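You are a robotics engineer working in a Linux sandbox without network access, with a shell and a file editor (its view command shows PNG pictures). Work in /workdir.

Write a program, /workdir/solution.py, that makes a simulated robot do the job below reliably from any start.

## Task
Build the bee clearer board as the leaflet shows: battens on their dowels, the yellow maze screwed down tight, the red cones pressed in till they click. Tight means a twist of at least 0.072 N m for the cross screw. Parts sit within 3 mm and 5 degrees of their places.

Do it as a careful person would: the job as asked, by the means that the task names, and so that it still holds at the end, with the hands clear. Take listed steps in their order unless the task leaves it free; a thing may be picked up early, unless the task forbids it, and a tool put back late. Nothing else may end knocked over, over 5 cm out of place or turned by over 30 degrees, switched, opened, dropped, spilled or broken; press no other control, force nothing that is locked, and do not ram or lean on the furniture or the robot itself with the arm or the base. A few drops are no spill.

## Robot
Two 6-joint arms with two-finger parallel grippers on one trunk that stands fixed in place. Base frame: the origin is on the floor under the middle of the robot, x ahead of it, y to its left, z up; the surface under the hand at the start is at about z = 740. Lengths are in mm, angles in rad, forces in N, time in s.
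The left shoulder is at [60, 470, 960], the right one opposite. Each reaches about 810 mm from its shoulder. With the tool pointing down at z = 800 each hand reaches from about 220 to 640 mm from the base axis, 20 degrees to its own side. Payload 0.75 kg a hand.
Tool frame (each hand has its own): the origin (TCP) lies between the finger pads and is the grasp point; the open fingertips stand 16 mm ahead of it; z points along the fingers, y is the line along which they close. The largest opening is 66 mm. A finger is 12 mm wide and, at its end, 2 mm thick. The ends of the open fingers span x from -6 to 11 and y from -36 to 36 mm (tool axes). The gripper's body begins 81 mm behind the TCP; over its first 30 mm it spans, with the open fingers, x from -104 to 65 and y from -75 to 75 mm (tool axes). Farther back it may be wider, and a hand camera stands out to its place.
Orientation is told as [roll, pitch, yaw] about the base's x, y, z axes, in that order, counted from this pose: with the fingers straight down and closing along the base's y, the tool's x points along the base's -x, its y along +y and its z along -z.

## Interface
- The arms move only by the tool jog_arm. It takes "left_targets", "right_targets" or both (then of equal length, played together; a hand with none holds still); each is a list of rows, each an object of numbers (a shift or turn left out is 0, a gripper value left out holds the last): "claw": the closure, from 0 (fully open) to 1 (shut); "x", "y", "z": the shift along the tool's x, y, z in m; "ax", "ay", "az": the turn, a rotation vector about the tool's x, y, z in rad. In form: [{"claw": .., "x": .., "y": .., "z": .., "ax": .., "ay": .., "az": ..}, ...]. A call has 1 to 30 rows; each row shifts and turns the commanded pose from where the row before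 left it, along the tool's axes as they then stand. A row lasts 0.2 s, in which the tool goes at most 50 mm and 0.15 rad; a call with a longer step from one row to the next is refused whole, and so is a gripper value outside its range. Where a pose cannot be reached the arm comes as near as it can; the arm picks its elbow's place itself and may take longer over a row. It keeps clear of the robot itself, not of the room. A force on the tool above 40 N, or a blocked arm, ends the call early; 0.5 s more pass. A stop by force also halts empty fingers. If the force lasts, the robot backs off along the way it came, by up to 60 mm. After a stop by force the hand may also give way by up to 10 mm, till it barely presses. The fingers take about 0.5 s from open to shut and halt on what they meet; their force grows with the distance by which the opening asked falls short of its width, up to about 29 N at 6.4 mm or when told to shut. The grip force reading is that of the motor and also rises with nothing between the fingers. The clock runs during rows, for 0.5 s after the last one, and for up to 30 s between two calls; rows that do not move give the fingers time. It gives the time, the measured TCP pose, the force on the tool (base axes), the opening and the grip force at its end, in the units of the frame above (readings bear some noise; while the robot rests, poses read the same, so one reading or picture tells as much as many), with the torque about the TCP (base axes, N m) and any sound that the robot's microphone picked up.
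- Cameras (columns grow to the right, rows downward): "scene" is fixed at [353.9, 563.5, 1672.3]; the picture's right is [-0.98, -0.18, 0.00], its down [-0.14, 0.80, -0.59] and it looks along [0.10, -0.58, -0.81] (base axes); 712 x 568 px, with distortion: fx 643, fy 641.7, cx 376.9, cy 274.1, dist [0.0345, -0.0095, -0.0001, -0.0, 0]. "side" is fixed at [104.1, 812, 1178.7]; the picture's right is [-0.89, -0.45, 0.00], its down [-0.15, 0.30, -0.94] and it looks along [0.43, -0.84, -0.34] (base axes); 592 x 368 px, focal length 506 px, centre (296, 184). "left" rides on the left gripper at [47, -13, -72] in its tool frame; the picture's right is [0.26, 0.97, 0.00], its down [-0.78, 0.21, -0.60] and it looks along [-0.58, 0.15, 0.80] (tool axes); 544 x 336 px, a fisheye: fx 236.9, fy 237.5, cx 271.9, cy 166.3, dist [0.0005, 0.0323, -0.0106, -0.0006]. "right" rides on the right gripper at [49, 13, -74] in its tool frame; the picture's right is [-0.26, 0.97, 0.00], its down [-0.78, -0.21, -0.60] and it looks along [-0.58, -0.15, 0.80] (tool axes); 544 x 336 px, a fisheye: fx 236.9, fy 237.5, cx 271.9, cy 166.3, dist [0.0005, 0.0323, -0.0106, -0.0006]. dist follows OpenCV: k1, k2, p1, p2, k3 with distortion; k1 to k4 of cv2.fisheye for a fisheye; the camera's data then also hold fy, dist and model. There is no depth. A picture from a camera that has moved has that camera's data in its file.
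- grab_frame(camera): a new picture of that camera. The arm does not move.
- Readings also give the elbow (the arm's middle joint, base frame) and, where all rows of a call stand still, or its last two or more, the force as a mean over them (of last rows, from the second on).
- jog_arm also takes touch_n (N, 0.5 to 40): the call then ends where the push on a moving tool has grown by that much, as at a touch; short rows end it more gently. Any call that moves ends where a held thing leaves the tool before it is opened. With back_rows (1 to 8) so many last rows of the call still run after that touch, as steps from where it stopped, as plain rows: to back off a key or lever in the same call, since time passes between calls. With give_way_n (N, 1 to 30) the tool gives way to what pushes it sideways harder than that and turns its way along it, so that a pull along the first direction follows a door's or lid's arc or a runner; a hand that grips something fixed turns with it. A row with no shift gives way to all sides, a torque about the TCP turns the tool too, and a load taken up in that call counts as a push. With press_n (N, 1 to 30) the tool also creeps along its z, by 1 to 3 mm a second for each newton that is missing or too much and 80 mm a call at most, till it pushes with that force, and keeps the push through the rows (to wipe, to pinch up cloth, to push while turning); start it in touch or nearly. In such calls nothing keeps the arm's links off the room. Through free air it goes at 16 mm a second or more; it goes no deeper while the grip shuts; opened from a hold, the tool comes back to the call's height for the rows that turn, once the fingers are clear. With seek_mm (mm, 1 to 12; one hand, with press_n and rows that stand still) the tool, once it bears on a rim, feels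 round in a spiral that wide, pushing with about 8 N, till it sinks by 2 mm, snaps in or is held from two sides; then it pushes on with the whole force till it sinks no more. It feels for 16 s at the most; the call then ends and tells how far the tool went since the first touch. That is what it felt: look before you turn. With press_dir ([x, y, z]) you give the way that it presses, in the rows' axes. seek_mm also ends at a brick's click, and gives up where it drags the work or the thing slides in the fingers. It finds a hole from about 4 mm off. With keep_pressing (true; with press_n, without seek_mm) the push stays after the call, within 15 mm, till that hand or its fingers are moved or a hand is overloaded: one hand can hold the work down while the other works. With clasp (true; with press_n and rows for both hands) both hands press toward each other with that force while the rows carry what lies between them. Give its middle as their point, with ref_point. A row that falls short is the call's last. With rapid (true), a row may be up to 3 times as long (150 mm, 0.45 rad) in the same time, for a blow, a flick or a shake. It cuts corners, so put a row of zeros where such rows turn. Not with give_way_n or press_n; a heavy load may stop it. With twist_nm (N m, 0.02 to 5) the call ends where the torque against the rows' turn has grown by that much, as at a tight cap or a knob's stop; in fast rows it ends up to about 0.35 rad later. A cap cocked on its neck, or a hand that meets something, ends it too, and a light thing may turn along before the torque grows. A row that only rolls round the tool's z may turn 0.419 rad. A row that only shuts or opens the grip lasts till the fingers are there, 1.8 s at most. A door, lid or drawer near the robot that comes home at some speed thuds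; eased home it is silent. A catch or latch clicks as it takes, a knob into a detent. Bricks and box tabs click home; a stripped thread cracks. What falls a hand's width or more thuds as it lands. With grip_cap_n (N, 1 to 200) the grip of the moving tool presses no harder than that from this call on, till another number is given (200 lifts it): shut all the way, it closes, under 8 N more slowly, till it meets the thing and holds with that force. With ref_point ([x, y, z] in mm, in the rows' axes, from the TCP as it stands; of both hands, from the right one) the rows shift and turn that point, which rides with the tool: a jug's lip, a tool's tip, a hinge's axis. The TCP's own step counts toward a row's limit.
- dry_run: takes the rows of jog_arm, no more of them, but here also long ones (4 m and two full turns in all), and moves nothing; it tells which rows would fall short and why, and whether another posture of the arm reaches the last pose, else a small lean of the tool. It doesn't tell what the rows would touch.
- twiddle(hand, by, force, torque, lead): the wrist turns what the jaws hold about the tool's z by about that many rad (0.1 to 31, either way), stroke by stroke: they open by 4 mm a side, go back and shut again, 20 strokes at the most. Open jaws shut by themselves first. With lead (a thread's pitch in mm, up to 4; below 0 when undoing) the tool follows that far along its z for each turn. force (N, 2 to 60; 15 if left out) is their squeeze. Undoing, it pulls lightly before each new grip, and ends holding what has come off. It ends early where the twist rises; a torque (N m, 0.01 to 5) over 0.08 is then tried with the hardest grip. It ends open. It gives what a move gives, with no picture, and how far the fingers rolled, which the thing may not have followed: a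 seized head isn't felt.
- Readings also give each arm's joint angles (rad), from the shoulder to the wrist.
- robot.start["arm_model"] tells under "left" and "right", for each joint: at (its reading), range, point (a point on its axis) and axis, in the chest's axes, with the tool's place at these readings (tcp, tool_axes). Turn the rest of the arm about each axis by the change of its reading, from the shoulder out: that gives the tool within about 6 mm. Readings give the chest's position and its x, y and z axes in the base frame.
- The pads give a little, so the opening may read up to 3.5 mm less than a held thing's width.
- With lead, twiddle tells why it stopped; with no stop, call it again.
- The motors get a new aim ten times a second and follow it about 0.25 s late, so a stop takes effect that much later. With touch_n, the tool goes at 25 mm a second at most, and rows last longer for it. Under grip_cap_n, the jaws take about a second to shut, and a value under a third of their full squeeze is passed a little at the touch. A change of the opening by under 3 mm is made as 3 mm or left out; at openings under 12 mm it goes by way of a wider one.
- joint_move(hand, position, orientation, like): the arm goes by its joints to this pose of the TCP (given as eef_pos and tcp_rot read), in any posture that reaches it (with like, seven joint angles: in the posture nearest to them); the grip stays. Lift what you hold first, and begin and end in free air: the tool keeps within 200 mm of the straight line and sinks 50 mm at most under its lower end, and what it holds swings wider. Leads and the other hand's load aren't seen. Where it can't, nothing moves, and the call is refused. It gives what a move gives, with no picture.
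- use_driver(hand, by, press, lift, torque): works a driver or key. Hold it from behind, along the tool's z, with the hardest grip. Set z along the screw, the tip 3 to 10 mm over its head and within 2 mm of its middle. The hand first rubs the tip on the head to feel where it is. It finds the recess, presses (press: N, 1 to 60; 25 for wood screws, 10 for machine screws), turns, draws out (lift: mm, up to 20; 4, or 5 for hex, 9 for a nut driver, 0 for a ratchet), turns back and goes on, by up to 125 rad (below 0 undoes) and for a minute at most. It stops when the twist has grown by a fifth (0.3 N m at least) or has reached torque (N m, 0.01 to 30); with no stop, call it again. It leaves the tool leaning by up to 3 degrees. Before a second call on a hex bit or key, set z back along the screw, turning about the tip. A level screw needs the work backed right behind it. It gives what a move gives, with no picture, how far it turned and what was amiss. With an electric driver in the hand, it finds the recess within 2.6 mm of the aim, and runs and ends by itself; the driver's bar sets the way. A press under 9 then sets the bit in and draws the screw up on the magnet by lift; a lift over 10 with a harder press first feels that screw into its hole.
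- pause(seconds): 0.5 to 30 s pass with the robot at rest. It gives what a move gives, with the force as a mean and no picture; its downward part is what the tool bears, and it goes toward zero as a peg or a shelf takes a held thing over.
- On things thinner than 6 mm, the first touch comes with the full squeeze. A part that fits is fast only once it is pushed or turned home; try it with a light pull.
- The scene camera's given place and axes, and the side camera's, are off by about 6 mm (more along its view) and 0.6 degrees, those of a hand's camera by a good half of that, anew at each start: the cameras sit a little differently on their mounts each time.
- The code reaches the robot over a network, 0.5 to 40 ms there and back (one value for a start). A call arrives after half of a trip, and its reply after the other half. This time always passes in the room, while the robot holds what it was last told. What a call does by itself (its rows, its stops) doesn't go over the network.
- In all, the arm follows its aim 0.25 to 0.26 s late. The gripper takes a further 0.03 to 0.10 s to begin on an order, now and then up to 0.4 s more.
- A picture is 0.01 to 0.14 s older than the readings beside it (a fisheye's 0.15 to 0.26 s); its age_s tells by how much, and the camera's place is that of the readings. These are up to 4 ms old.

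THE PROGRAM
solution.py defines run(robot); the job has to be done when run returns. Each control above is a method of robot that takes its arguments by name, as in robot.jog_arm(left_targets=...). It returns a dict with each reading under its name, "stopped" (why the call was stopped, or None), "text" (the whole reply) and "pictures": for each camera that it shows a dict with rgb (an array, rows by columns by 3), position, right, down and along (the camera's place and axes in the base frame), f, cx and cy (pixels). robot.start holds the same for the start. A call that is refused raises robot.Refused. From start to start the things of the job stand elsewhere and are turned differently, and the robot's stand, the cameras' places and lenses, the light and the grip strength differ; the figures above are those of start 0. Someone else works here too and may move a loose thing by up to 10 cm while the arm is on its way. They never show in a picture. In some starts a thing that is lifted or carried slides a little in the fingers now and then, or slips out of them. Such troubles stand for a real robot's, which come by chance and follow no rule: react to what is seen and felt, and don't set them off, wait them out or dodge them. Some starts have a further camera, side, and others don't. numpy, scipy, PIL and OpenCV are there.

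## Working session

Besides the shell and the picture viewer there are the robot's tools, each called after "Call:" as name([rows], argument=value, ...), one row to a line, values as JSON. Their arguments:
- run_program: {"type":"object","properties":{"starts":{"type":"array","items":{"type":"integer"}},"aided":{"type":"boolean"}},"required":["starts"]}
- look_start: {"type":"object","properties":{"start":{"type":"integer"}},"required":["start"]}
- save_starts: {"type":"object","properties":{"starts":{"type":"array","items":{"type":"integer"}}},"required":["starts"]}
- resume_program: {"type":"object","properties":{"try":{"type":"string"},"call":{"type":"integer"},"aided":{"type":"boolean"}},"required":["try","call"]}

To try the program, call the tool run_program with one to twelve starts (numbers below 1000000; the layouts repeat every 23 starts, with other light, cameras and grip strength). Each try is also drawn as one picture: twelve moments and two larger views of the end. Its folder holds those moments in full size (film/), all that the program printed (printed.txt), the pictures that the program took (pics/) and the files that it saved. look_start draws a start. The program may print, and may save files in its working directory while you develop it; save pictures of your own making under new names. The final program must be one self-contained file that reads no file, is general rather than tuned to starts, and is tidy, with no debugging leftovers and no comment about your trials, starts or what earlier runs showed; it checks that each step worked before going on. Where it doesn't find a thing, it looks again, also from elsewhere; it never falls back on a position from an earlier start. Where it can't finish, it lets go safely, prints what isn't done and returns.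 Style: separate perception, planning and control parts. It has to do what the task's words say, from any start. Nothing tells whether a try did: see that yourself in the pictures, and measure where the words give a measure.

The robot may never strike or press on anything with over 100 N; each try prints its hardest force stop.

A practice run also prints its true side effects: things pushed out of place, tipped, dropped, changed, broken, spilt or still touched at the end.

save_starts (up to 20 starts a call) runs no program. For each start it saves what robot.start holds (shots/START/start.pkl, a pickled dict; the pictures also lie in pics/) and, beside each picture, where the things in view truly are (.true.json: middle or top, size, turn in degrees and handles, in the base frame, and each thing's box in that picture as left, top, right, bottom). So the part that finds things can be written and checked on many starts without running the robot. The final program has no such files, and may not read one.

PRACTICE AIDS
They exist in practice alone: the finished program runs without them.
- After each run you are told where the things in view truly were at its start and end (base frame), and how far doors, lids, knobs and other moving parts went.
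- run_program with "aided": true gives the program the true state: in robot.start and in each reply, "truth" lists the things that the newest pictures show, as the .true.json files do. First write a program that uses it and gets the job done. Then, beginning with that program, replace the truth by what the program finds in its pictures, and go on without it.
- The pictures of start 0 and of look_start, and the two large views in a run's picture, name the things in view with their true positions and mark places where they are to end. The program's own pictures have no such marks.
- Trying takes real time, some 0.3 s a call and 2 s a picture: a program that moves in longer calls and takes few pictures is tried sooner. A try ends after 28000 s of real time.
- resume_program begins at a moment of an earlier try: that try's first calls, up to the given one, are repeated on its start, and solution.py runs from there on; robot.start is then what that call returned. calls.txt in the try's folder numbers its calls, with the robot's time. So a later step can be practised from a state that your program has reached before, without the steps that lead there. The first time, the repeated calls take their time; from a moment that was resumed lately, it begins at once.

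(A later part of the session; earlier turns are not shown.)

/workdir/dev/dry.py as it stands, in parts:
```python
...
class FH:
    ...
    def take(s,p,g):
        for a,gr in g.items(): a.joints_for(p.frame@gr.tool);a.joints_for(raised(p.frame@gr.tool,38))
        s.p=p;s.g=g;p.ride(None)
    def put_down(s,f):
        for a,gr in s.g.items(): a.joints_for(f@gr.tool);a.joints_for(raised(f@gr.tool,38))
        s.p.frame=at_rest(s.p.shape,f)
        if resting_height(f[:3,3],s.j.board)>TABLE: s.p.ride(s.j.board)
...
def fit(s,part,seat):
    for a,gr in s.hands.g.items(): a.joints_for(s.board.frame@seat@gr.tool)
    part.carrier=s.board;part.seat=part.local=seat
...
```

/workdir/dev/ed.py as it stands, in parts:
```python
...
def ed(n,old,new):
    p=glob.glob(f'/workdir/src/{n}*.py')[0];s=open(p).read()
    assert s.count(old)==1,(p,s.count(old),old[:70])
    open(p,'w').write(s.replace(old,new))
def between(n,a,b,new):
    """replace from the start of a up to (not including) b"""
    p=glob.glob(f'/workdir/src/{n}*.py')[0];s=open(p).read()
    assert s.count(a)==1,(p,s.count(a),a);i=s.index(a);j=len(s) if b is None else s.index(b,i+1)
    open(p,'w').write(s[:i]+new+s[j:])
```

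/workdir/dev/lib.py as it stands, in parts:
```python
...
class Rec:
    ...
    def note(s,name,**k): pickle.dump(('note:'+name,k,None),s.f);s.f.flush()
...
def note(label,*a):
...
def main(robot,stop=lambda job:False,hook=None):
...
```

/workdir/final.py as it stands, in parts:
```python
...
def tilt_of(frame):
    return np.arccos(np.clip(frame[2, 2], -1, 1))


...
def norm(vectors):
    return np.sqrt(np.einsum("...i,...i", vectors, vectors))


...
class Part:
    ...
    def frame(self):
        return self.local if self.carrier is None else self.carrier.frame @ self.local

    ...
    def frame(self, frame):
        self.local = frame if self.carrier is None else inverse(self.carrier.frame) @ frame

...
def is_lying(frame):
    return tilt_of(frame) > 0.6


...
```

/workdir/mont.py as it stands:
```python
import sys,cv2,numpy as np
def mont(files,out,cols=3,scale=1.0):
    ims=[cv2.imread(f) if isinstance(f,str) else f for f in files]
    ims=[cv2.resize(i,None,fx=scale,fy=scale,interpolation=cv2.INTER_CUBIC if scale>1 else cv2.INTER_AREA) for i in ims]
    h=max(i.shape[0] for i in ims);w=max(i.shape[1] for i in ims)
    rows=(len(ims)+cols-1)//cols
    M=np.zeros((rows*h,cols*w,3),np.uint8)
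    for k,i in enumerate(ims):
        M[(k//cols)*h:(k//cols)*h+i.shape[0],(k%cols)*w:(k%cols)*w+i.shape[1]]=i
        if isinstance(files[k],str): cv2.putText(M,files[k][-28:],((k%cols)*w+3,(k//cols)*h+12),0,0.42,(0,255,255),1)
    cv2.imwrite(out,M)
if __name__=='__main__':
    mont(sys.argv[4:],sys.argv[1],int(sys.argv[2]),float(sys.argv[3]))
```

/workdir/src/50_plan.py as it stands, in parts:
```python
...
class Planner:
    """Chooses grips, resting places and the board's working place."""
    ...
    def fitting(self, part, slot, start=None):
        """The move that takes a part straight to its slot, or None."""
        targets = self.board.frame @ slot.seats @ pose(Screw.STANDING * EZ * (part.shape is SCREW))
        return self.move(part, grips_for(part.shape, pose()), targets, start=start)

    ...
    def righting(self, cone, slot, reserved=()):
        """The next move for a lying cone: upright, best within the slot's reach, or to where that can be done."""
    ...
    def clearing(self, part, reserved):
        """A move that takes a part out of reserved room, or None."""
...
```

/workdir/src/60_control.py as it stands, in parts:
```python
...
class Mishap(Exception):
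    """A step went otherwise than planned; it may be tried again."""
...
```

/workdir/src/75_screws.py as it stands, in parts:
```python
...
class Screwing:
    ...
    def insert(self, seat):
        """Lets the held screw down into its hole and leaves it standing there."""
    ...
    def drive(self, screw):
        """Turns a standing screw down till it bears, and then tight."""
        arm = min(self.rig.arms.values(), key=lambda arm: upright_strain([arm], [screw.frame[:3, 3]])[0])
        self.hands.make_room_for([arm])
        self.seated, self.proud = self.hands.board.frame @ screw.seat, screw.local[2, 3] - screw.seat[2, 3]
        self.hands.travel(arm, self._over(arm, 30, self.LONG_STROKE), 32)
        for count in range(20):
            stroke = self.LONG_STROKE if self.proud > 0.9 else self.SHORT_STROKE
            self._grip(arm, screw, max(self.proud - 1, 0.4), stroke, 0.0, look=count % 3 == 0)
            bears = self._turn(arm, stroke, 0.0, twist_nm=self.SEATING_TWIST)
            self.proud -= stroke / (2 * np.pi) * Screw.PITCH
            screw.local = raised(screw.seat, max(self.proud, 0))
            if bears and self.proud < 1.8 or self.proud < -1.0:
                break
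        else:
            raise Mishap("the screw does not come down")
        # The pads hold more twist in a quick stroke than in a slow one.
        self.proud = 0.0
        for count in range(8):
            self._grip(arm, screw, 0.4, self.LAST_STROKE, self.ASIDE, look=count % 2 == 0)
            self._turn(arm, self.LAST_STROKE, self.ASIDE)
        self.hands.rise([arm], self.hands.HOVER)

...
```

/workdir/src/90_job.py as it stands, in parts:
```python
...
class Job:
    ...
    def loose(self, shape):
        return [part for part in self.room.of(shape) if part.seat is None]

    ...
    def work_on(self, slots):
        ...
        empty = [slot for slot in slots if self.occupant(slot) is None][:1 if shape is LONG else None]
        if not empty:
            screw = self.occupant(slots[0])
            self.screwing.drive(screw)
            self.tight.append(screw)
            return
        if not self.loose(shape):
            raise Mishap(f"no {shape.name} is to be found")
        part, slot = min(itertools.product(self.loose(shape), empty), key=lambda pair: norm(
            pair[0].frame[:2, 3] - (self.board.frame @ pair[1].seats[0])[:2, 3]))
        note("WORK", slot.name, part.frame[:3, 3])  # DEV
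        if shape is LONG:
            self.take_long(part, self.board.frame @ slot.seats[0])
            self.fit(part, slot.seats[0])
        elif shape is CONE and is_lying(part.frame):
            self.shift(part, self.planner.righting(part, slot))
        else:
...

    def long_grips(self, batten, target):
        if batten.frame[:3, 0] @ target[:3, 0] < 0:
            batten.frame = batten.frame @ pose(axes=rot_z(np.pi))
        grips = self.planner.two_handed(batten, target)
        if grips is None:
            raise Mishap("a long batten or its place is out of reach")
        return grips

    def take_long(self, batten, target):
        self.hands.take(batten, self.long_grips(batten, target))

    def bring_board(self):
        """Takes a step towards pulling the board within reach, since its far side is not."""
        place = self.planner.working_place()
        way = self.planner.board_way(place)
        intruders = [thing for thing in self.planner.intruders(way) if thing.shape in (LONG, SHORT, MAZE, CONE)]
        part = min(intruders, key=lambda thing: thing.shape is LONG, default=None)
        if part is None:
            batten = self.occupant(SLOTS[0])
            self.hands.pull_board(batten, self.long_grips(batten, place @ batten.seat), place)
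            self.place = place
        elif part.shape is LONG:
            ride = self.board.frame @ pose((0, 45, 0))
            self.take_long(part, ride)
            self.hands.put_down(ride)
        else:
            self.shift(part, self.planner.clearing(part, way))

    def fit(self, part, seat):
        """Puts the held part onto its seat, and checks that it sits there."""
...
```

```bash
cd /workdir && cat src/65_sight.py src/80_survey.py src/40_find.py
```

```text
# ======================================================================================
# Control: looking
# ======================================================================================

class Sight:
    """Looks through the hand cameras and keeps the things' poses up to date."""

    IN_HAND = np.array([1.5, 0.6, 1.0, 0.02, 0.04, 0.015])
    IN_BOTH_HANDS = np.array([1.5, 0.6, 1.0, 0.02, 0.004, 0.004])
    BY_THE_HEAD = np.array([0.7, 0.4, 0.3, 0.015, 0.035, 0.001])

    def __init__(self, rig, room):
        self.rig, self.room = rig, room
        self.board = Part(BOARD, None)
        self.forget()

    def forget(self):
        """Starts the calibration afresh."""
        models = {hand: arm.model for hand, arm in self.rig.arms.items()}
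        self.calibration = Calibration(models, self.board)

    def board_was_touched(self):
        self.calibration.board_may_have_moved(2.0, 0.006)

    @property
    def assembly(self):
        return Assembly([thing for thing in self.room.things if thing.seat is not None])

    def _in_the_way(self, part):
        """The things that may hide a part; an obstacle's box is too rough for that."""
        return [thing for thing in self.room.things if thing is not part and not isinstance(thing.shape, Lump)]

    def board_in(self, arm, view):
        """The board's pose as this hand will meet it."""
        assembly, loose = self.assembly, [thing for thing in self._in_the_way(self.board) if thing.seat is None]
        for distance, turn in ((0.3, 0.001), (8.0, 0.03)):
            self.calibration.board_may_have_moved(distance, turn)
            fit = self.calibration.see_board(arm.hand, arm.q, view, assembly, loose)
            note("board", view, fit, self.board.frame)  # DEV
            if fit.good():
                return fit.frame
        raise Mishap("the board is not seen where it was")

    def _fit(self, view, part, start, prior, pivot):
        lever = carried(pivot, start[:3, 3])
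        fit = best_fit(view, part.shape, [start] * 3, lever @ prior @ lever.T, self._in_the_way(part))
        note(part.shape.name, view, fit, start)  # DEV
        least = (0.5, 5) if part.shape is SCREW else (0.5, 10) if part.shape is CONE else (0.6, 10)
        if not fit.good(*least) or fit.missed > 0.58:
            raise Mishap(f"the {part.shape.name} is not seen where it was")
        return fit.frame

    def resting(self, arm, view, part, across=2.5, turn=0.03):
        """The pose of a part that lies about where it is thought to."""
        pivot = arm.tool[:3, 3] * (1, 1, 0) + part.frame[2, 3] * EZ
        turn *= 4 if part.shape is CONE else 1
        prior = spread(across, 0.5, 0.02 if part.shape is CONE else 0.004, turn)
        if part.shape is CONE:
            pivot = part.frame[:3, 3]
        prior += self.calibration.doubt(arm.hand, arm.q, pivot)
        return squared_up(part.shape, self._fit(view, part, part.frame, prior, pivot))

    def locate(self, arm, view, part):
        """The pose of a part that is to be gripped, as this hand will meet it."""
        if part.seat is not None:
            return self.board_in(arm, view) @ part.local
        if part.carrier is not None and part.carrier.shape is BLOCK:
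            return self.resting(arm, view, part.carrier) @ part.local
        try:
            part.frame = self.resting(arm, view, part)
        except Mishap:
            part.frame = self.resting(arm, view, part, 7, 0.08)
        return part.frame

    def held(self, arm, view, hold):
        """Measures how a held part lies in this hand."""
        axes = np.kron(np.eye(2), arm.tool[:3, :3])
        deviations = (self.BY_THE_HEAD if hold.part.shape is SCREW else
                      self.IN_BOTH_HANDS if len(hold.arms) == 2 else self.IN_HAND)
        prior, pivot = axes @ np.diag(deviations ** 2) @ axes.T, apply(arm.tool, Fingers.PAD)
        if hold.part.shape is SCREW:
            pivot = hold.part.frame[:3, 3]
        for widening in (1, 2 if hold.part.shape is SCREW else 4):
            try:
                frame = self._fit(view, hold.part, hold.expected(arm), widening ** 2 * prior, pivot)
            except Mishap:
                if widening > 1:
                    raise
            else:
                return hold.regrip(arm, inverse(frame) @ arm.tool)

    def off_seat(self, arm, view, part, seat):
        """How far each hole of a part seems to lie from its seat, across the line of sight."""
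        seated = self.board_in(arm, view) @ seat
        prior = spread(1.2, 2.0, 0.08 if part.shape is CONE else 2.0 / norm(part.shape.holes).max(), 0.01)
        found, wanted = (apply(frame, part.shape.holes)
                         for frame in (self._fit(view, part, seated, prior, seated[:3, 3]), seated))
        return norm(cross(found - wanted, unit(wanted - view.eye)))

    def screw_seat(self, arm, view, seat):
        """Where a screw's seat on the maze is, as this hand will meet it."""
        (maze,) = self.room.of(MAZE)
        self.board_was_touched()
        with contextlib.suppress(Mishap):
            self.board_in(arm, view)
        return self.resting(arm, view, maze, 1.5, 0.01) @ inverse(maze.local) @ seat

    def standing_proud(self, view, screw, seated, expected):
        """How far a screw's head stands above its seat."""
        start = raised(seated, expected)
        frame = self._fit(view, screw, start, spread(0.25, 1.2, 0.015, 0.001), start[:3, 3])
        return frame[2, 3] - seated[2, 3]


# ======================================================================================
# Control: looking over the table
# ======================================================================================

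Shot = collections.namedtuple("Shot", "view arm q shows_board")


class Survey:
    """Finds the board and everything round it, and calibrates the arms on the way."""

    # Stations: a point of the board as it first lay (x mirrored for the right arm), distance and turn.
    CLOSE = [(230, 20, 330, 0), (150, 0, 290, 0), (120, 30, 190, 0), (200, -20, 200, -0.7), (240, 70, 220, 1.2)]
    WIDE = [(170, 150, 250, 0.4), (370, 130, 270, 0), (370, -90, 270, 0)]

    def __init__(self, hands):
        self.hands, self.rig, self.room, self.sight = hands, hands.rig, hands.room, hands.sight
        self.board, self.first_place, self.calibrated = hands.board, None, False

    def look_round(self):
        """Brings the room up to date. Looks again from elsewhere while a part is missing."""
        for arm in self.rig.arms.values():
            if arm.model.mount is None:
                self._find_mount(arm)
            self.hands.park(arm)
        if not self.calibrated:
            self.sight.forget()
            self._find_board()
            self.first_place = self.board.frame
        for shift in ((0, 0), (-50, -50), (50, 40)):
            shots = [shot for arm in self.rig.arms.values() for shot in self._shots(arm, shift)]
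            for view, arm, q, _ in shots:
                view.camera = arm.model.tool(q) @ arm.model.mount
            chart = Chart([shot.view for shot in shots])
            if not self.calibrated:
                self.room.front, self.room.right = find_table_edges(chart)
                self.calibrated = True
            if self._take_stock(chart):
                break

    def _find_mount(self, arm):
        def mount():
            picture = self.rig.picture(arm.hand)
            return find_camera_mount(picture, told_tool_pose(self.rig.reply, arm.hand), arm.opening)

        found = [mount()]
        self.hands.park(arm)
        found.append(mount())
        note("mount", [(m[:3, 3], fit.support) for m, fit in found])  # DEV
        arm.model.mount = max(found, key=lambda pair: pair[1].support)[0]

    def _distant_views(self):
        """Views of the whole table with their cameras' doubt: the fixed cameras first, then the hands."""
        for camera in self.rig.fixed_cameras:
            picture = self.rig.picture(camera)
            yield View(picture, told_camera_pose(picture)), spread(6, 8, 0.011, 0.011)
        for arm, x in itertools.product(self.rig.arms.values(), (520, 440)):
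            tool = looking_at(arm, np.array([x, 0.3 * arm.shoulder[1] - 60, TABLE]), 340)
            if tool is not None:
                self.hands.travel(arm, tool, Fingers.WIDEST)
                view = self.rig.look(arm)
                self.hands.park(arm)
                yield view, spread(8, 8, 0.05, 0.05)

    def _find_board(self):
        for view, doubt in self._distant_views():
            frame = find_board(view, self.sight.assembly, doubt, self.board.local)
            if frame is not None:
                self.board.frame = frame
                self.sight.calibration.board_may_have_moved(15, 0.02)
                if self.board not in self.room.things:
                    self.room.things.append(self.board)
                return
        raise Mishap("the board is not to be seen")

    def _shot(self, arm, point, distance, turn):
        """Looks at a point, if the arm can."""
        tool = looking_at(arm, point, distance, turn)
        if tool is None or arm.model.joints_for(tool) is None:
            return None
        self.hands.travel(arm, tool, Fingers.WIDEST)
        view = self.rig.look(arm)
        try:
            self.sight.board_in(arm, view)
        except Mishap:
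            return Shot(view, arm, arm.q, False)
        return Shot(view, arm, arm.q, True)

    def _shots(self, arm, shift):
        """One arm's views from its stations."""
        side = np.sign(arm.shoulder[1])
        stations = [(self.board.frame, self.CLOSE[:1] if self.calibrated else self.CLOSE),
                    (self.first_place, self.CLOSE[1:2] * self.calibrated + self.WIDE)]
        shots = [self._shot(arm, apply(frame, (side * (x + shift[0]), y + shift[1], 0)), distance, turn)
                 for frame, own in stations for x, y, distance, turn in own]
        shots = [shot for shot in shots if shot is not None]
        self.hands.park(arm)
        if sum(shot.shows_board for shot in shots) < (1 if self.calibrated else 4):
            self._find_board()
            raise Mishap(f"the {arm.hand} hand did not see the board")
        return shots

    def _take_stock(self, chart):
        """Finds all that is not fixed anew. Tells whether all parts are there."""
        room, complete = self.room, True
        blocks = room.of(BLOCK)
        room.things[:] = [thing for thing in room.things if thing.seat is not None
                          or thing in [self.board] + blocks or thing.carrier in blocks]
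        for shape in (LONG, SHORT, MAZE, CONE, BLOCK):
            wanted = max(sum(slot.shape is shape for slot in SLOTS), 1) - len(room.of(shape))
            frames = find_parts(chart, shape, wanted, room, self.board) if wanted else []
            complete &= len(frames) == wanted
            for part in [Part(shape, frame) for frame in frames]:
                room.things.append(part)
                if resting_height(part.frame[:3, 3], self.board) > TABLE:
                    part.ride(self.board)
                for at in ScrewBlock.SCREWS if shape is BLOCK else ():
                    room.things.append(Part(SCREW, pose(at), part))
        room.things += find_lumps(chart, room)
        note("stock", chart, room)  # DEV
        return complete


# ======================================================================================
# Perception: finding things on the table
# ======================================================================================

class Chart:
    """The table from above, pieced together from views; the closest view counts most."""

    LOW, HIGH = np.array([170.0, -760.0]), np.array([900.0, 640.0])

    def __init__(self, views, cell=3.0):
        self.views, self.cell = views, cell
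        self.xs, self.ys = (np.arange(low, high, cell) for low, high in zip(self.LOW, self.HIGH))
        self.points = np.stack(np.meshgrid(self.xs, self.ys, [TABLE + Board.THICK], indexing="ij"), -1)[:, :, 0]
        self.colours, sharpness = [], []
        for view in views:
            sight = self.points - view.eye
            seen = ndimage.minimum_filter(view.sees(self.points), 3)
            sharpness.append(seen * -sight[..., 2] * 300 ** 2 / norm(sight) ** 3)
            self.colours.append(view.sample(view.project(self.points)))
        self.sharpness = np.array(sharpness, np.float32)
        self.seen = self.sharpness.max(0) > 0.06

    def blend(self, feature, favour=4.0):
        """A feature of each view's colours, averaged with favour for the sharper views."""
        weights = self.sharpness ** favour
        total = sum(weight * feature(colours) for weight, colours in zip(weights, self.colours))
        return total / (weights.sum(0) + 0.03 ** favour)

    def _rise(self, tone, axis):
        def rise(colours):
            slopes = np.gradient(cv2.GaussianBlur(colours @ np.float32(tone), (0, 0), 0.7))
            return slopes[axis] / (np.hypot(*slopes) + 9)
        return cv2.GaussianBlur(self.blend(rise), (0, 0), 0.8)

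    def outline_scores(self, shape):
        """For each cell, how well the shape's outline matches round it at best, and at which yaw."""
        edges = shape.edges(5000 * EZ)
        half = int(norm(edges[:, 0, :2]).max() / self.cell) + 2
        rises = [np.pad(self._rise(edges[0, 3], axis), half) for axis in (0, 1)]
        edges = edges[::1 + len(edges) // 60]
        pulls = -unit(edges[:, 2]) / len(edges)
        (rows, columns), yaws = self.seen.shape, np.arange(0, np.pi, min(2.2 / half, 0.1))
        scores = np.zeros((len(yaws), rows, columns), np.float32)
        for score, yaw in zip(scores, yaws):
            cells = np.rint(edges[:, 0] @ rot_z(yaw).T / self.cell).astype(int) + half
            for (row, column, _), pull in zip(cells, pulls @ rot_z(yaw).T):
                for rise, weight in zip(rises, pull):
                    cv2.scaleAdd(rise[row:row + rows, column:column + columns], weight, score, score)
        return scores.max(0), yaws[scores.argmax(0)]

    def redness(self):
        feature = self.blend(lambda c: c @ np.float32([1, -2, 1]) / (c.sum(-1) + 30))
        return cv2.GaussianBlur(np.clip(feature, 0, 0.5), (0, 0), 7 / self.cell)

    def peaks(self, scores, least, count):
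        """The cells of the highest peaks."""
        top = (scores == ndimage.maximum_filter(scores, int(20 / self.cell) | 1)) & (scores > least)
        return [tuple(cell) for cell in np.argwhere(top)[np.argsort(-scores[top])[:count]]]

    def unlike_table(self):
        """The share of the views in which each cell is not the bare blue-grey table."""
        def unlike(colours):
            red, green, blue = np.moveaxis(cv2.GaussianBlur(colours, (0, 0), 0.7), -1, 0) + 8
            blueness, light = np.log(blue / red), np.log(green)
            table = (blueness > 0.03) & self.seen
            usual = np.median(blueness[table]) if table.any() else 0.2
            around = cv2.medianBlur(np.uint8(40 * light), int(100 / self.cell) | 1) / 40
            return (blueness < 0.3 * usual - 0.06) | (blueness > usual + 0.3) | (light < around - 0.55)
        return self.blend(unlike, 1.0)


def resting_height(point, board):
    """The height of what is under a point: the board or the table."""
    on_board = np.all(np.abs(apply(inverse(board.frame), point)[:2]) < Board.HALF)
    return TABLE + Board.THICK * on_board


def fit_in_views(views, shape, starts, prior, others):
    """Fits a shape in the views that show it best, one after the other. Gives its support and pose."""
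    def shown(view):
        return np.linalg.det(EdgeSearch(view, shape, starts[0], others).hold() + 0.1 * np.eye(2))

    def latest(chain):
        return max(chain[::-1], key=lambda fit: fit.good(0.6, 8))

    first, *more = sorted(views, key=shown, reverse=True)[:3]
    best = (0.0, None)
    fits = [fit_shape(first, shape, start, prior, others) for start in starts]
    for fit in sorted(fits, key=lambda fit: -fit.support * fit.found)[:3]:
        chain = [fit]
        for view in more:
            known = latest(chain)
            chain.append(fit_shape(view, shape, known.frame, known.covariance + prior / 10, others))
        found = sum(fit.found for fit in chain)
        support = found / (1 + sum(fit.found / fit.support for fit in chain if fit.found))
        if found > 10 and max(fit.weakest for fit in chain) > 0.5 and support > best[0]:
            best = (support, latest(chain).frame)
    return best


def find_board(view, shape, doubt, last):
    """The board's pose from a view whose camera is known only within doubt, or None."""
    chart = Chart([view], 5.0)
    scores, yaws = chart.outline_scores(BOARD)
    guesses = [(pose(chart.points[cell], rot_z(yaws[cell])), spread(6, 1, 0.002, 0.03))
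               for cell in chart.peaks(scores, 0.1, 4)]
    for start, prior in guesses + [(last, spread(40, 1, 0.002, 0.12))] * (last is not None):
        lever = carried(view.eye, start[:3, 3])
        fit = best_fit(view, shape, [start] * 4, prior + lever @ doubt @ lever.T)
        note("find board", view, fit, start)  # DEV
        if fit.good(0.55, 60) and fit.weakest > 0.35:
            sight = fit.frame[:3, 3] - view.eye
            middle = view.eye + sight * (TABLE + Board.THICK - view.eye[2]) / sight[2]
            return pose(middle, rot_z(yaw_of(fit.frame) % np.pi))
    return None


def find_parts(chart, shape, count, room, board):
    """The poses of up to so many things of a shape that the room does not know of yet."""
    if shape is CONE:
        scores, least, prior = chart.redness(), 0.15, spread(6, 0.7, 0.03, 0.25)
    else:
        (scores, yaws), least = chart.outline_scores(shape), 0.35
        prior = spread(3, 0.7, 0.003, 3 / shape.blocks[..., 0].max())
    known = [thing for thing in room.things if thing is not board and not isinstance(thing.shape, Lump)]
    scores *= room.on_table(chart.points, -20)
    scores[scores > least] *= room.distances(chart.points[scores > least] + 4 * EZ, known) > 5
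    found = []
    for cell in chart.peaks(scores, least, 4 * count + 12):
        point = chart.points[cell] * (1, 1, 0)
        point[2] = resting_height(point, board)
        others = known + [Part(shape, frame) for frame in found]
        if len(found) == count or room.distances(point[None] + 5 * EZ, others)[0] < 3:
            continue
        if shape is CONE:
            starts = [lying_cone(point - 6 * rot_z(heading)[:, 0], heading) for heading in circle(12)]
            starts.append(pose(point + Cone.COLLAR * EZ))
        else:
            starts = [pose(point, rot_z(yaws[cell]))]
        askew = spread(0, 4, 0.05, 0) * (point[2] > TABLE)
        support, frame = fit_in_views(chart.views, shape, starts, prior + askew, others + [board])
        note("find", shape.name, float(scores[cell]), point[:2], float(support))  # DEV
        if support > 0.66:
            found.append(squared_up(shape, frame))
    return found


def find_table_edges(chart):
    """The x of the table's front edge and the y of its right edge."""
    table = (chart.unlike_table < 0.5) & chart.seen
    front = chart.xs[np.argmax(table.sum(1) > 250 / chart.cell)]
    right = chart.ys[np.argmax(table.sum(0) > 200 / chart.cell)]
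    return front, right


def find_lumps(chart, room):
    """Boxes round whatever else stands on the table; the large and the far ones count as tall."""
    strange = (chart.unlike_table > 0.7) & room.on_table(chart.points, 12)
    strange[strange] = room.distances(chart.points[strange], room.things) > 9
    labels, count = ndimage.label(ndimage.binary_opening(ndimage.binary_closing(strange), iterations=2))
    light, redness, lumps = chart.blend(lambda c: np.log(c[..., 1] + 8)), chart.redness(), []
    for label in range(1, count + 1):
        blob = labels == label
        points = chart.points[blob][:, :2]
        middle, sizes, angle = cv2.minAreaRect(np.float32(points))
        half = np.array(sizes) / 2 + chart.cell
        far = points[:, 0].max() > Chart.HIGH[0] - 20
        dark = light[blob].mean() < np.median(light[ndimage.binary_dilation(blob, iterations=10)]) - 0.08
        if far or half.min() > 45 or (dark and redness[blob].mean() < 0.1):
            height = 270 if far or half.max() > 150 else 36
            lumps.append(Part(Lump((*-half, 0), (*half, height)), flat_pose(*middle, TABLE, deg(angle))))
    return lumps
```

```bash
cd /workdir && cat dev/dry.py dev/l.sh dev/m.sh dev/ed.py; ls /tmp/w/*.ck | tr '\n' ' '
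```

```text
"""dry run of the planner on saved rooms"""
from lib import *
import lib
from lay import things
cv2.setNumThreads(1)
class FakeRobot:
    def __init__(s,st): s.start=st
class FH:
    def __init__(s,j): s.j=j;s.hold=None
    def take(s,p,g):
        for a,gr in g.items(): a.joints_for(p.frame@gr.tool);a.joints_for(raised(p.frame@gr.tool,38))
        s.p=p;s.g=g;p.ride(None)
    def put_down(s,f):
        for a,gr in s.g.items(): a.joints_for(f@gr.tool);a.joints_for(raised(f@gr.tool,38))
        s.p.frame=at_rest(s.p.shape,f)
        if resting_height(f[:3,3],s.j.board)>TABLE: s.p.ride(s.j.board)
    def pull_board(s,b,g,place): s.j.board.frame=place
    def let_go(s): raise SystemError
    def make_room_for(s,a): pass
def fit(s,part,seat):
    for a,gr in s.hands.g.items(): a.joints_for(s.board.frame@seat@gr.tool)
    part.carrier=s.board;part.seat=part.local=seat
Job.fit=fit;Job.inspect=lambda s:setattr(s,'inspected',True);Screwing.drive=lambda s,sc:None
def room_for(s):
    j=Job(FakeRobot(start(s)));j.hands=FH(j);j.surveyed=True;r=j.room
    if os.path.exists(f'/tmp/w/x{s}.ck'):
        x=undump(f'/tmp/w/x{s}.ck');j.board.frame=x.board.frame;r.front,r.right=x.room.front,x.room.right;r.things+=[j.board]+[t for t in x.room.things if t is not x.board]
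    else:
        T={}
        for k in (s,s+23):
            if k<40:
                os.chdir('/workdir')
                for t in things(k): T[(t['name'],round(t['centre'][0]/9),round(t['centre'][1]/9))]=t
                break
        T=list(T.values());b=[t for t in T if t['name']=='clearer board'][0];bx,by=b['centre'][:2]
        j.board.frame=flat_pose(bx,by,749,deg(b['yaw'])%np.pi);r.things.append(j.board);r.front=min(t['centre'][0] for t in T if t['name']=='long batten')-32;r.right=by-470
        for t in T:
            sh={'long batten':LONG,'short batten':SHORT,'escape maze':MAZE}.get(t['name']);c=t['centre']
            if sh: r.things.append(Part(sh,flat_pose(*c[:2],740,deg(t['yaw']))))
            if t['name']=='escape cone': r.things.append(Part(CONE,lying_cone(np.array([c[0],c[1],740.]),deg(t['yaw']))))
            if 'driver' in t['name']: r.things.append(Part(Lump((-30,-19,0),(30,19,36)),flat_pose(*c[:2],740,deg(t['yaw']))))
        r.things+=[Part(BLOCK,flat_pose(bx+114,by-345,740,np.pi/2)),Part(Lump((-105,-70,0),(105,70,36)),flat_pose(bx,460,740,0)),Part(Lump((0,-210,0),(300,210,270)),flat_pose(bx+130,by,740,0))]
    blk=r.of(BLOCK)[0];r.things+=[Part(SCREW,pose(at),blk) for at in ScrewBlock.SCREWS]
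    return j
def dry(s):
    j=room_for(s);out=[]
    def note(l,*a):
        if l=='two': out.append('%s'%('None' if a[1] is None else '%.0f'%a[1]))
        if l=='place': out.append('P(%d,%d)%.0f'%(*a[0],a[1]))
        if l=='WORK' and a[0]!=note.last: out.append('|'+''.join(w[0] for w in a[0].split()));note.last=a[0]
        if l=='fit': out.append('F%s%.0f'%(a[0][0],a[1]))
        if l=='shift': out.append('%s>%s%.0f%s'%(a[0][0],a[1][0],a[2],'^' if 5<a[4]<30 else ''))
    note.last=None;lib.note=note;lib.checkpoint=lambda j:None;t0=time.time()
    try:
        for k in range(60):
            if not j.step(): break
        else: out.append('LOOP')
    except Mishap as m: out.append('!! %s'%m)
    print(s,'%.0fs'%(time.time()-t0),' '.join(out)[:700],flush=True);j.rig.robot=None;return j
def top(room,sc=0.36):
    im=np.full((int(700*sc),int(1300*sc),3),255,np.uint8);P=lambda p:np.rint(np.c_[(600-p[:,1]),(860-p[:,0])]*sc).astype(np.int32)
    for t in room.things:
        if t.shape is CONE: pts=np.concatenate([ring(z*EZ,r,1,RED)[:,0] for z,r in ((-6,12.4),(0,18),(46,4.7))])
        else: pts=outline_points(t.shape)
        cv2.polylines(im,[cv2.convexHull(P(apply(t.frame,pts)))],True,(0,0,255) if t.shape is CONE else (255,0,255) if isinstance(t.shape,Lump) else (0,110,0))
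    cv2.polylines(im,[P(np.array([[860,room.right],[room.front,room.right],[room.front,600]]))],False,(255,155,0));cv2.rectangle(im,(0,0),(im.shape[1]-1,im.shape[0]-1),0)
    return im
if __name__=='__main__':
    ims=[]
    for s in (list(map(int,sys.argv[1:])) or [1,21,3,4,5,7,10,12,16,19,25,22,0,6,8,9,11,13,14,15,17,18,20]):
        j=dry(s);dump(j,f'/tmp/w/j{s}.ck');im=top(j.room);cv2.putText(im,str(s),(5,20),0,0.7,0,2);ims.append(im)
    mont(ims,'/workdir/v/a.png',3)
#!/bin/bash
# l.sh run from to [exclude regex]
awk -v a=$2 -v b=$3 '{n=substr($1,2)+0; if(n>=a&&n<=b) print}' /workdir/runs/$1/log.txt | grep -Ev "^\[[0-9]*\] (travel|find |two|stock${4:+|$4})" | cut -c1-170
#!/bin/bash
# m.sh run cols scale k1 k2 ... : montage of noted pictures
r=$1;c=$2;s=$3;shift 3;f=""
for k in "$@"; do f="$f $(ls /workdir/runs/$r*/v/$(printf %03d $k)*.jpg | head -1)"; done
python /workdir/mont.py /workdir/v/a.png $c $s $f
"""ed(file, old, new): exact, unique replacement in src"""
import glob
def ed(n,old,new):
    p=glob.glob(f'/workdir/src/{n}*.py')[0];s=open(p).read()
    assert s.count(old)==1,(p,s.count(old),old[:70])
    open(p,'w').write(s.replace(old,new))
def between(n,a,b,new):
    """replace from the start of a up to (not including) b"""
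    p=glob.glob(f'/workdir/src/{n}*.py')[0];s=open(p).read()
    assert s.count(a)==1,(p,s.count(a),a);i=s.index(a);j=len(s) if b is None else s.index(b,i+1)
    open(p,'w').write(s[:i]+new+s[j:])
/tmp/w/j0.ck /tmp/w/j1.ck /tmp/w/j10.ck /tmp/w/j11.ck /tmp/w/j12.ck /tmp/w/j13.ck /tmp/w/j14.ck /tmp/w/j15.ck /tmp/w/j16.ck /tmp/w/j17.ck /tmp/w/j18.ck /tmp/w/j19.ck /tmp/w/j20.ck /tmp/w/j21.ck /tmp/w/j22.ck /tmp/w/j25.ck /tmp/w/j3.ck /tmp/w/j4.ck /tmp/w/j5.ck /tmp/w/j6.ck /tmp/w/j7.ck /tmp/w/j8.ck /tmp/w/j9.ck /tmp/w/x1.ck /tmp/w/x10.ck /tmp/w/x12.ck /tmp/w/x16.ck /tmp/w/x19.ck /tmp/w/x21.ck /tmp/w/x22.ck /tmp/w/x25.ck /tmp/w/x3.ck /tmp/w/x4.ck /tmp/w/x5.ck /tmp/w/x7.ck 
```

```bash
cd /workdir/dev && python - <<'EOF'
from ed import *
between('90','        part, slot = min(itertools.product(self.loose(shape), empty)','    def long_grips','''        pairs = sorted(itertools.product(self.loose(shape), empty), key=lambda pair: norm(
            pair[0].frame[:2, 3] - (self.board.frame @ pair[1].seats[0])[:2, 3]))
        if not any(self.advance(part, slot) for part, slot in pairs):
            raise Mishap(f"no {shape.name} can be taken where it lies")

    def advance(self, part, slot):
        """Fits a part, or moves it to where that is easier. Tells whether there was a way."""
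        note("WORK", slot.name, part.frame[:3, 3])  # DEV
        if part.shape is LONG:
            self.take_long(part, self.board.frame @ slot.seats[0])
            self.fit(part, slot.seats[0])
            return True
        if part.shape is CONE and is_lying(part.frame):
            return self.shift(part, self.planner.righting(part, slot))
        move, relay = self.planner.fitting(part, slot), None
        if part.shape is not SCREW and (move is None or move.cost > 2 * Planner.EASY):
            relay = self.planner.relay(part, slot)
        if move is None or relay is not None and relay.cost < move.cost:
            return self.shift(part, relay)
        note("fit", move.arm.hand, move.cost, np.degrees(tilt_of(DOWN @ (part.frame @ move.grip.tool)[:3, :3])))  # DEV
        seat = min(slot.seats, key=lambda seat: np.abs(self.board.frame @ seat - move.target).sum())
        self.hands.take(part, {move.arm: move.grip})
        self.fit(part, seat)
        return True

    def shift(self, part, move):
        """Carries out a move to a resting place. Tells whether there was one."""
        if move is None:
            return False
        note("shift", part.shape.name, move.arm.hand, move.cost, move.target[:3, 3], np.degrees(tilt_of(move.target)))  # DEV
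        self.hands.take(part, {move.arm: move.grip})
        self.hands.put_down(move.target)
        return True

''')
ed('90','''        else:
            self.shift(part, self.planner.clearing(part, way))
''','''        elif not self.shift(part, self.planner.clearing(part, way)):
            raise Mishap(f"the {part.shape.name} cannot be taken out of the board's way")
''')
ed('75','for count in range(8):','for count in range(6):')
EOF
cd /workdir && cat > dev/wrap.py <<'EOF'
import sys
sys.path.insert(0,'/workdir/dev')
import lib
def run(robot): lib.main(robot,stop=lambda job:job.mishaps>2)
EOF
cp dev/wrap.py solution.py; python dev/dry.py 4 8
```

```text
4 9s |nlb 0 0 P(393,-104)1 8 0 P(393,-104)1 1 1 |flb 0 0 |lsb Fl0 |rsb s>l4 Fr0 |m Fr1 |rs Fr1 |ls Fr1 |c3 c>r4^ |c4 Fr0 |c3 c>r2 c>r4^ Fr0 |c2 c>l2^ Fl0 |c1 c>l2^ Fl0
8 18s |nlb 0 0 P(460,-8)8 s>l4 P(460,-8)6 0 0 P(460,-8)6 0 0 |flb 0 0 |lsb Fl0 |rsb s>l5 Fr0 |m Fr2 |rs Fr3 |ls Fr3 |c2 c>l1 c>l2 c>l6^ Fl0 |c1 c>l6^ Fl0 |c3 c>r2 |c4 c>r1^ Fr0 |c3 !! no cone can be taken where it lies
```

Call:
run_program(starts=[47,49,51,53,58,65])

```text
start 47: the program ran to its end; ended at 1196 s after 688 calls; force stops 0; side effects: none; picture: runs/054_start47/film.png
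truly, at the start (base frame, mm): clearer board middle [529.0, -199.0, 753.0], turned -90.0 degrees; long batten middle [285.0, -198.0, 749.0], turned -89.0 degrees; short batten middle [518.0, 97.0, 749.0], turned -3.0 degrees; long batten middle [363.0, -132.0, 749.0], turned -92.0 degrees; short batten middle [394.0, 252.0, 749.0], turned 13.0 degrees; escape maze middle [490.0, -505.0, 745.0], turned 0.0 degrees; escape cone middle [407.0, 174.0, 752.0], turned -38.0 degrees; escape cone middle [284.0, 114.0, 752.0], turned 133.0 degrees; escape cone middle [288.0, -565.0, 752.0], turned -94.0 degrees; escape cone middle [355.0, -526.0, 752.0], turned -176.0 degrees; stubby screwdriver middle [492.0, -575.0, 756.0], turned -4.0 degrees
truly, at the end (base frame, mm): clearer board middle [400.0, -123.0, 753.0], turned -91.0 degrees; long batten middle [495.0, -124.0, 758.0], turned -91.0 degrees; short batten middle [397.0, -373.0, 758.0], turned 179.0 degrees; long batten middle [305.0, -122.0, 758.0], turned -91.0 degrees; short batten middle [403.0, 127.0, 758.0], turned -1.0 degrees; escape maze middle [400.0, -124.0, 754.0], turned 89.0 degrees; escape cone middle [463.0, 198.0, 766.0], turned -90.0 degrees; escape cone middle [535.0, 229.0, 752.0], turned -167.0 degrees; escape cone middle [288.0, -565.0, 752.0], turned -94.0 degrees; escape cone middle [355.0, -526.0, 752.0], turned -176.0 degrees; cross screw middle [399.0, -193.0, 753.0], turned -87.0 degrees; cross screw middle [401.0, -53.0, 753.0], turned -41.0 degrees; scrap tray middle [495.0, 400.0, 751.0], turned -90.0 degrees; stubby screwdriver middle [492.0, -575.0, 756.0], turned -4.0 degrees; wing nut middle [426.0, 585.0, 862.0], turned -30.0 degrees
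Mishap: the left arm cannot reach [448.  43. 781.].
Mishap: the left arm cannot reach [448.  47. 778.].
Mishap: the cone is not seen where it was.
stopped

start 49: the program ran to its end; ended at 725 s after 505 calls; force stops 0; side effects: none; picture: runs/054_start49/film.png
truly, at the start (base frame, mm): clearer board middle [576.0, -89.0, 753.0], turned -98.0 degrees; long batten middle [343.0, -114.0, 749.0], turned -94.0 degrees; short batten middle [613.0, 277.0, 749.0], turned 179.0 degrees; long batten middle [401.0, -125.0, 749.0], turned -89.0 degrees; short batten middle [548.0, 225.0, 749.0], turned 2.0 degrees; escape maze middle [520.0, -426.0, 745.0], turned -15.0 degrees; escape cone middle [398.0, 328.0, 752.0], turned -56.0 degrees; escape cone middle [398.0, 236.0, 752.0], turned 88.0 degrees; escape cone middle [357.0, -493.0, 752.0], turned -130.0 degrees; escape cone middle [764.0, -463.0, 752.0], turned -170.0 degrees
truly, at the end (base frame, mm): clearer board middle [394.0, -99.0, 753.0], turned -89.0 degrees; long batten middle [489.0, -98.0, 758.0], turned -89.0 degrees; short batten middle [397.0, -349.0, 758.0], turned 1.0 degrees; long batten middle [299.0, -100.0, 758.0], turned -89.0 degrees; short batten middle [391.0, 151.0, 758.0], turned 1.0 degrees; escape maze middle [394.0, -99.0, 754.0], turned 90.0 degrees; escape cone middle [398.0, 328.0, 752.0], turned -56.0 degrees; escape cone middle [398.0, 236.0, 752.0], turned 88.0 degrees; escape cone middle [357.0, -493.0, 752.0], turned -130.0 degrees; escape cone middle [764.0, -463.0, 752.0], turned -170.0 degrees; cross screw middle [395.0, -169.0, 758.0], turned -113.0 degrees; wing nut middle [476.0, 635.0, 862.0], turned -30.0 degrees; scrap tray middle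 [545.0, 450.0, 751.0], turned -90.0 degrees; roof board middle [505.0, 685.0, 845.0], turned -30.0 degrees; stubby screwdriver middle [586.0, -550.0, 756.0], turned 32.0 degrees; nest board middle [505.0, 685.0, 829.0], turned -30.0 degrees
Mishap: the screw does not go into its hole.
Mishap: no screw is to be found.
Mishap: no screw is to be found.
stopped

start 51: the program ran to its end; ended at 1264 s after 727 calls; force stops 0; side effects: none; picture: runs/054_start51/film.png
truly, at the start (base frame, mm): clearer board middle [528.0, -142.0, 753.0], turned -91.0 degrees; long batten middle [282.0, -164.0, 749.0], turned -91.0 degrees; short batten middle [445.0, 167.0, 749.0], turned 176.0 degrees; long batten middle [348.0, -227.0, 749.0], turned -89.0 degrees; short batten middle [674.0, 257.0, 749.0], turned -4.0 degrees; escape maze middle [474.0, -459.0, 745.0], turned 0.0 degrees; escape cone middle [316.0, 293.0, 752.0], turned 67.0 degrees; escape cone middle [392.0, 286.0, 752.0], turned -160.0 degrees; escape cone middle [310.0, -535.0, 752.0], turned 147.0 degrees; escape cone middle [682.0, -419.0, 752.0], turned 94.0 degrees; stubby screwdriver middle [495.0, -558.0, 756.0], turned 6.0 degrees
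truly, at the end (base frame, mm): clearer board middle [386.0, -126.0, 753.0], turned -91.0 degrees; long batten middle [480.0, -128.0, 758.0], turned -91.0 degrees; short batten middle [390.0, 124.0, 758.0], turned 179.0 degrees; long batten middle [290.0, -124.0, 758.0], turned -91.0 degrees; short batten middle [381.0, -376.0, 758.0], turned 179.0 degrees; escape maze middle [386.0, -126.0, 754.0], turned 89.0 degrees; escape cone middle [351.0, 45.0, 769.0], turned 65.0 degrees; escape cone middle [427.0, 43.0, 769.0], turned 88.0 degrees; escape cone middle [421.0, -297.0, 769.0], turned 20.0 degrees; escape cone middle [345.0, -295.0, 769.0], turned 170.0 degrees; cross screw middle [384.0, -196.0, 753.0], turned -32.0 degrees; cross screw middle [387.0, -56.0, 753.0], turned 116.0 degrees; wing nut middle [426.0, 635.0, 862.0], turned -30.0 degrees; scrap tray middle [495.0, 450.0, 751.0], turned -90.0 degrees; stubby screwdriver middle [495.0, -558.0, 756.0], turned 6.0 degrees; roof board middle [455.0, 685.0, 845.0], turned -30.0 degrees
The board is built.

start 53: the program ran to its end; ended at 1645 s after 924 calls; force stops 0; side effects: none; picture: runs/054_start53/film.png
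truly, at the start (base frame, mm): clearer board middle [606.0, -136.0, 753.0], turned -93.0 degrees; long batten middle [330.0, -155.0, 749.0], turned -89.0 degrees; short batten middle [557.0, 170.0, 749.0], turned 0.0 degrees; long batten middle [411.0, -127.0, 749.0], turned -98.0 degrees; short batten middle [593.0, 233.0, 749.0], turned 11.0 degrees; escape maze middle [488.0, -468.0, 745.0], turned -17.0 degrees; escape cone middle [525.0, 324.0, 752.0], turned -15.0 degrees; escape cone middle [387.0, 299.0, 752.0], turned -170.0 degrees; escape cone middle [363.0, -470.0, 752.0], turned 119.0 degrees; escape cone middle [379.0, -594.0, 752.0], turned 52.0 degrees
truly, at the end (base frame, mm): clearer board middle [399.0, -121.0, 753.0], turned -90.0 degrees; long batten middle [494.0, -121.0, 758.0], turned -90.0 degrees; short batten middle [400.0, 129.0, 758.0], turned 0.0 degrees; long batten middle [304.0, -120.0, 758.0], turned -90.0 degrees; short batten middle [399.0, -370.0, 758.0], turned 180.0 degrees; escape maze middle [399.0, -121.0, 754.0], turned 90.0 degrees; escape cone middle [362.0, 50.0, 769.0], turned -16.0 degrees; escape cone middle [438.0, 49.0, 769.0], turned -143.0 degrees; escape cone middle [437.0, -291.0, 769.0], turned -176.0 degrees; escape cone middle [361.0, -290.0, 769.0], turned 41.0 degrees; cross screw middle [399.0, -191.0, 753.0], turned -17.0 degrees; cross screw middle [399.0, -51.0, 753.0], turned 116.0 degrees; wing nut middle [476.0, 635.0, 862.0], turned -30.0 degrees; scrap tray middle [545.0, 450.0, 751.0], turned -90.0 degrees; stubby screwdriver middle [547.0, -559.0, 756.0], turned 6.0 degrees; roof board middle [505.0, 685.0, 845.0], turned -30.0 degrees
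Mishap: the short batten does not sit on its seat.
Mishap: the cone does not go onto its seat.
The board is built.

start 58: the program ran to its end; ended at 1184 s after 677 calls; force stops 0; side effects: none; picture: runs/054_start58/film.png
truly, at the start (base frame, mm): clearer board middle [548.0, -141.0, 753.0], turned -93.0 degrees; long batten middle [345.0, -77.0, 749.0], turned -86.0 degrees; short batten middle [609.0, 327.0, 749.0], turned 7.0 degrees; long batten middle [400.0, -135.0, 749.0], turned -90.0 degrees; short batten middle [507.0, 152.0, 749.0], turned -179.0 degrees; escape maze middle [540.0, -455.0, 745.0], turned 0.0 degrees; escape cone middle [471.0, 258.0, 752.0], turned 78.0 degrees; escape cone middle [357.0, 387.0, 752.0], turned 170.0 degrees; escape cone middle [458.0, -557.0, 752.0], turned -79.0 degrees; escape cone middle [353.0, -490.0, 752.0], turned -88.0 degrees; stubby screwdriver middle [632.0, -558.0, 756.0], turned 11.0 degrees; leaflet middle [835.0, -263.0, 873.0], turned -87.0 degrees
truly, at the end (base frame, mm): clearer board middle [395.0, -104.0, 753.0], turned -90.0 degrees; long batten middle [490.0, -103.0, 758.0], turned -90.0 degrees; short batten middle [396.0, -354.0, 758.0], turned 180.0 degrees; long batten middle [300.0, -103.0, 758.0], turned -90.0 degrees; short batten middle [396.0, 147.0, 758.0], turned 180.0 degrees; escape maze middle [395.0, -104.0, 754.0], turned 90.0 degrees; escape cone middle [433.0, 66.0, 769.0], turned -40.0 degrees; escape cone middle [357.0, 387.0, 752.0], turned 170.0 degrees; escape cone middle [458.0, -557.0, 752.0], turned -79.0 degrees; escape cone middle [407.0, -500.0, 766.0], turned 4.0 degrees; cross screw middle [395.0, -174.0, 753.0], turned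 -153.0 degrees; stubby screwdriver middle [632.0, -558.0, 756.0], turned 11.0 degrees; wing nut middle [476.0, 635.0, 862.0], turned -30.0 degrees; scrap tray middle [545.0, 450.0, 751.0], turned -90.0 degrees; roof board middle [505.0, 685.0, 845.0], turned -30.0 degrees; nest board middle [505.0, 685.0, 829.0], turned -30.0 degrees
Mishap: the cone is not seen where it was.
Mishap: the cone is not seen where it was.
Mishap: the cone is not seen where it was.
stopped

start 65: the program ran to its end; ended at 611 s after 351 calls; force stops 0; side effects: none; picture: runs/054_start65/film.png
truly, at the start (base frame, mm): clearer board middle [557.0, -132.0, 753.0], turned -96.0 degrees; long batten middle [333.0, -101.0, 749.0], turned -88.0 degrees; short batten middle [566.0, 177.0, 749.0], turned -5.0 degrees; long batten middle [383.0, -176.0, 749.0], turned -89.0 degrees; short batten middle [706.0, 252.0, 749.0], turned -168.0 degrees; escape maze middle [545.0, -447.0, 745.0], turned -178.0 degrees; escape cone middle [396.0, 320.0, 752.0], turned 156.0 degrees; escape cone middle [356.0, 204.0, 752.0], turned -42.0 degrees; escape cone middle [546.0, -586.0, 752.0], turned 139.0 degrees; escape cone middle [371.0, -556.0, 752.0], turned -160.0 degrees; stubby screwdriver middle [517.0, -531.0, 756.0], turned 0.0 degrees
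truly, at the end (base frame, mm): clearer board middle [402.0, -126.0, 753.0], turned -90.0 degrees; long batten middle [497.0, -125.0, 758.0], turned -90.0 degrees; short batten middle [401.0, 124.0, 758.0], turned 0.0 degrees; long batten middle [306.0, -126.0, 758.0], turned -90.0 degrees; short batten middle [403.0, -375.0, 758.0], turned 0.0 degrees; escape maze middle [545.0, -447.0, 745.0], turned -178.0 degrees; escape cone middle [396.0, 320.0, 752.0], turned 156.0 degrees; escape cone middle [356.0, 204.0, 752.0], turned -42.0 degrees; escape cone middle [546.0, -586.0, 752.0], turned 139.0 degrees; escape cone middle [371.0, -556.0, 752.0], turned -160.0 degrees; wing nut middle [476.0, 635.0, 862.0], turned -30.0 degrees; stubby screwdriver middle [517.0, -531.0, 756.0], turned 0.0 degrees; scrap tray middle [545.0, 450.0, 751.0], turned -90.0 degrees; roof board middle [505.0, 685.0, 845.0], turned -30.0 degrees; nest block foot middle [505.0, 685.0, 804.0], turned -30.0 degrees
Mishap: the left arm cannot reach [582. 169. 790.].
Mishap: no maze is to be found.
Mishap: no maze is to be found.
stopped
```

```bash
cd /workdir; for r in 47 49 53 58 65; do echo "== $r"; grep -n "MISHAP\|END" runs/054_start$r/log.txt | cut -c1-140; done; dev/l.sh 054_start47 575 690 "board|CK" | head -90
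```

```text
== 47
452:[607] MISHAP the left arm cannot reach [448.  43. 781.]
497:[650] MISHAP the left arm cannot reach [448.  47. 778.]
537:[685] MISHAP the cone is not seen where it was
539:[688] END t=1196 cpu=96 wall=1196
== 49
286:[423] MISHAP the screw does not go into its hole
337:[478] MISHAP no screw is to be found
370:[503] MISHAP no screw is to be found
372:[505] END t=724 cpu=70 wall=694
== 53
195:[205] MISHAP the short batten does not sit on its seat
690:[861] MISHAP the cone does not go onto its seat
753:[924] END t=1646 cpu=146 wall=1554
== 58
445:[585] MISHAP the cone is not seen where it was
490:[626] MISHAP the cone is not seen where it was
535:[667] MISHAP the cone is not seen where it was
540:[677] END t=1184 cpu=102 wall=1183
== 65
151:[147] MISHAP the left arm cannot reach [582. 169. 790.]
301:[280] MISHAP no maze is to be found
397:[349] MISHAP no maze is to be found
399:[351] END t=611 cpu=108 wall=527
[578] cone #135 1.00 74 w0.98 (0.1 -0.2 1.8 32.4 -16.9 0.1)
[580] put (0.4 0.4 1.1 1.1 4.3 -0.9)
[582] WORK cone 2 (416.0 188.0 746.2)
[582] fit left 0.30 4.00
[585] cone #136 1.00 85 w0.98 (0.4 0.1 1.0 7.4 -0.3 -0.1)
[589] reached (-0.4 -0.2 0.1 -2.4 -0.7 1.0)
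[590] shut 27.50 17.90
[594] cone #137 0.46 34 w0.32 (-0.1 0.1 -0.5 -9.5 -6.5 -0.1)
[594] cone #138 0.68 45 w0.63 (0.1 -0.1 -0.8 -146.3 34.3 -6.5)
[596] cone #140 0.62 39 w0.53 (-0.2 -0.0 0.5 -2.0 -13.7 -1.2)
[596] over (-0.4 0.1 -10.7)
[597] down (0.8 1.9 -4.5) (-9.6 10.4 5.9)
[598] circled (-0.5 2.0 -3.5) (2.8 -4.3 9.1)
[601] cone #142 0.63 41 w0.54 (0.1 -0.1 0.4 -63.7 -49.1 -8.8)
[607] over (-0.6 1.5 -14.0)
[607] MISHAP the left arm cannot reach [448.  43. 781.]
[611] cone #144 0.59 38 w0.49 (0.2 -0.3 0.8 16.0 9.7 -1.6)
[613] put (-0.1 -1.1 2.3 -4.7 -2.1 -5.0)
[641] WORK cone 2 (415.5 185.1 746.7)
[641] fit left 0.36 3.57
[643] cone #157 0.96 82 w0.93 (0.0 0.3 0.5 -6.2 -14.5 1.3)
[646] reached (-0.9 -0.2 -0.7 -6.9 5.9 -7.5)
[647] shut 27.70 18.20
[650] cone #158 0.45 35 w0.33 (1.3 -1.2 -1.5 -11.8 -54.4 1.1)
[650] cone #159 0.60 53 w0.45 (1.4 -1.3 -0.5 -123.1 -181.3 3.4)
[650] MISHAP the left arm cannot reach [448.  47. 778.]
[653] cone #161 0.93 73 w0.90 (-0.5 0.4 1.4 99.9 136.9 -2.9)
[655] put (0.1 0.0 1.8 -2.9 -1.5 0.1)
[683] WORK cone 2 (415.8 185.3 746.7)
[683] fit left 0.34 3.61
[685] cone #174 0.04 3 w0.04 (11.6 5.7 0.4 -7.2 12.9 2.6)
[685] cone #175 0.14 10 w0.07 (23.5 8.9 0.2 -1.6 4.5 -0.8)
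[685] MISHAP the cone is not seen where it was
[688] END t=1196 cpu=96 wall=1196
```

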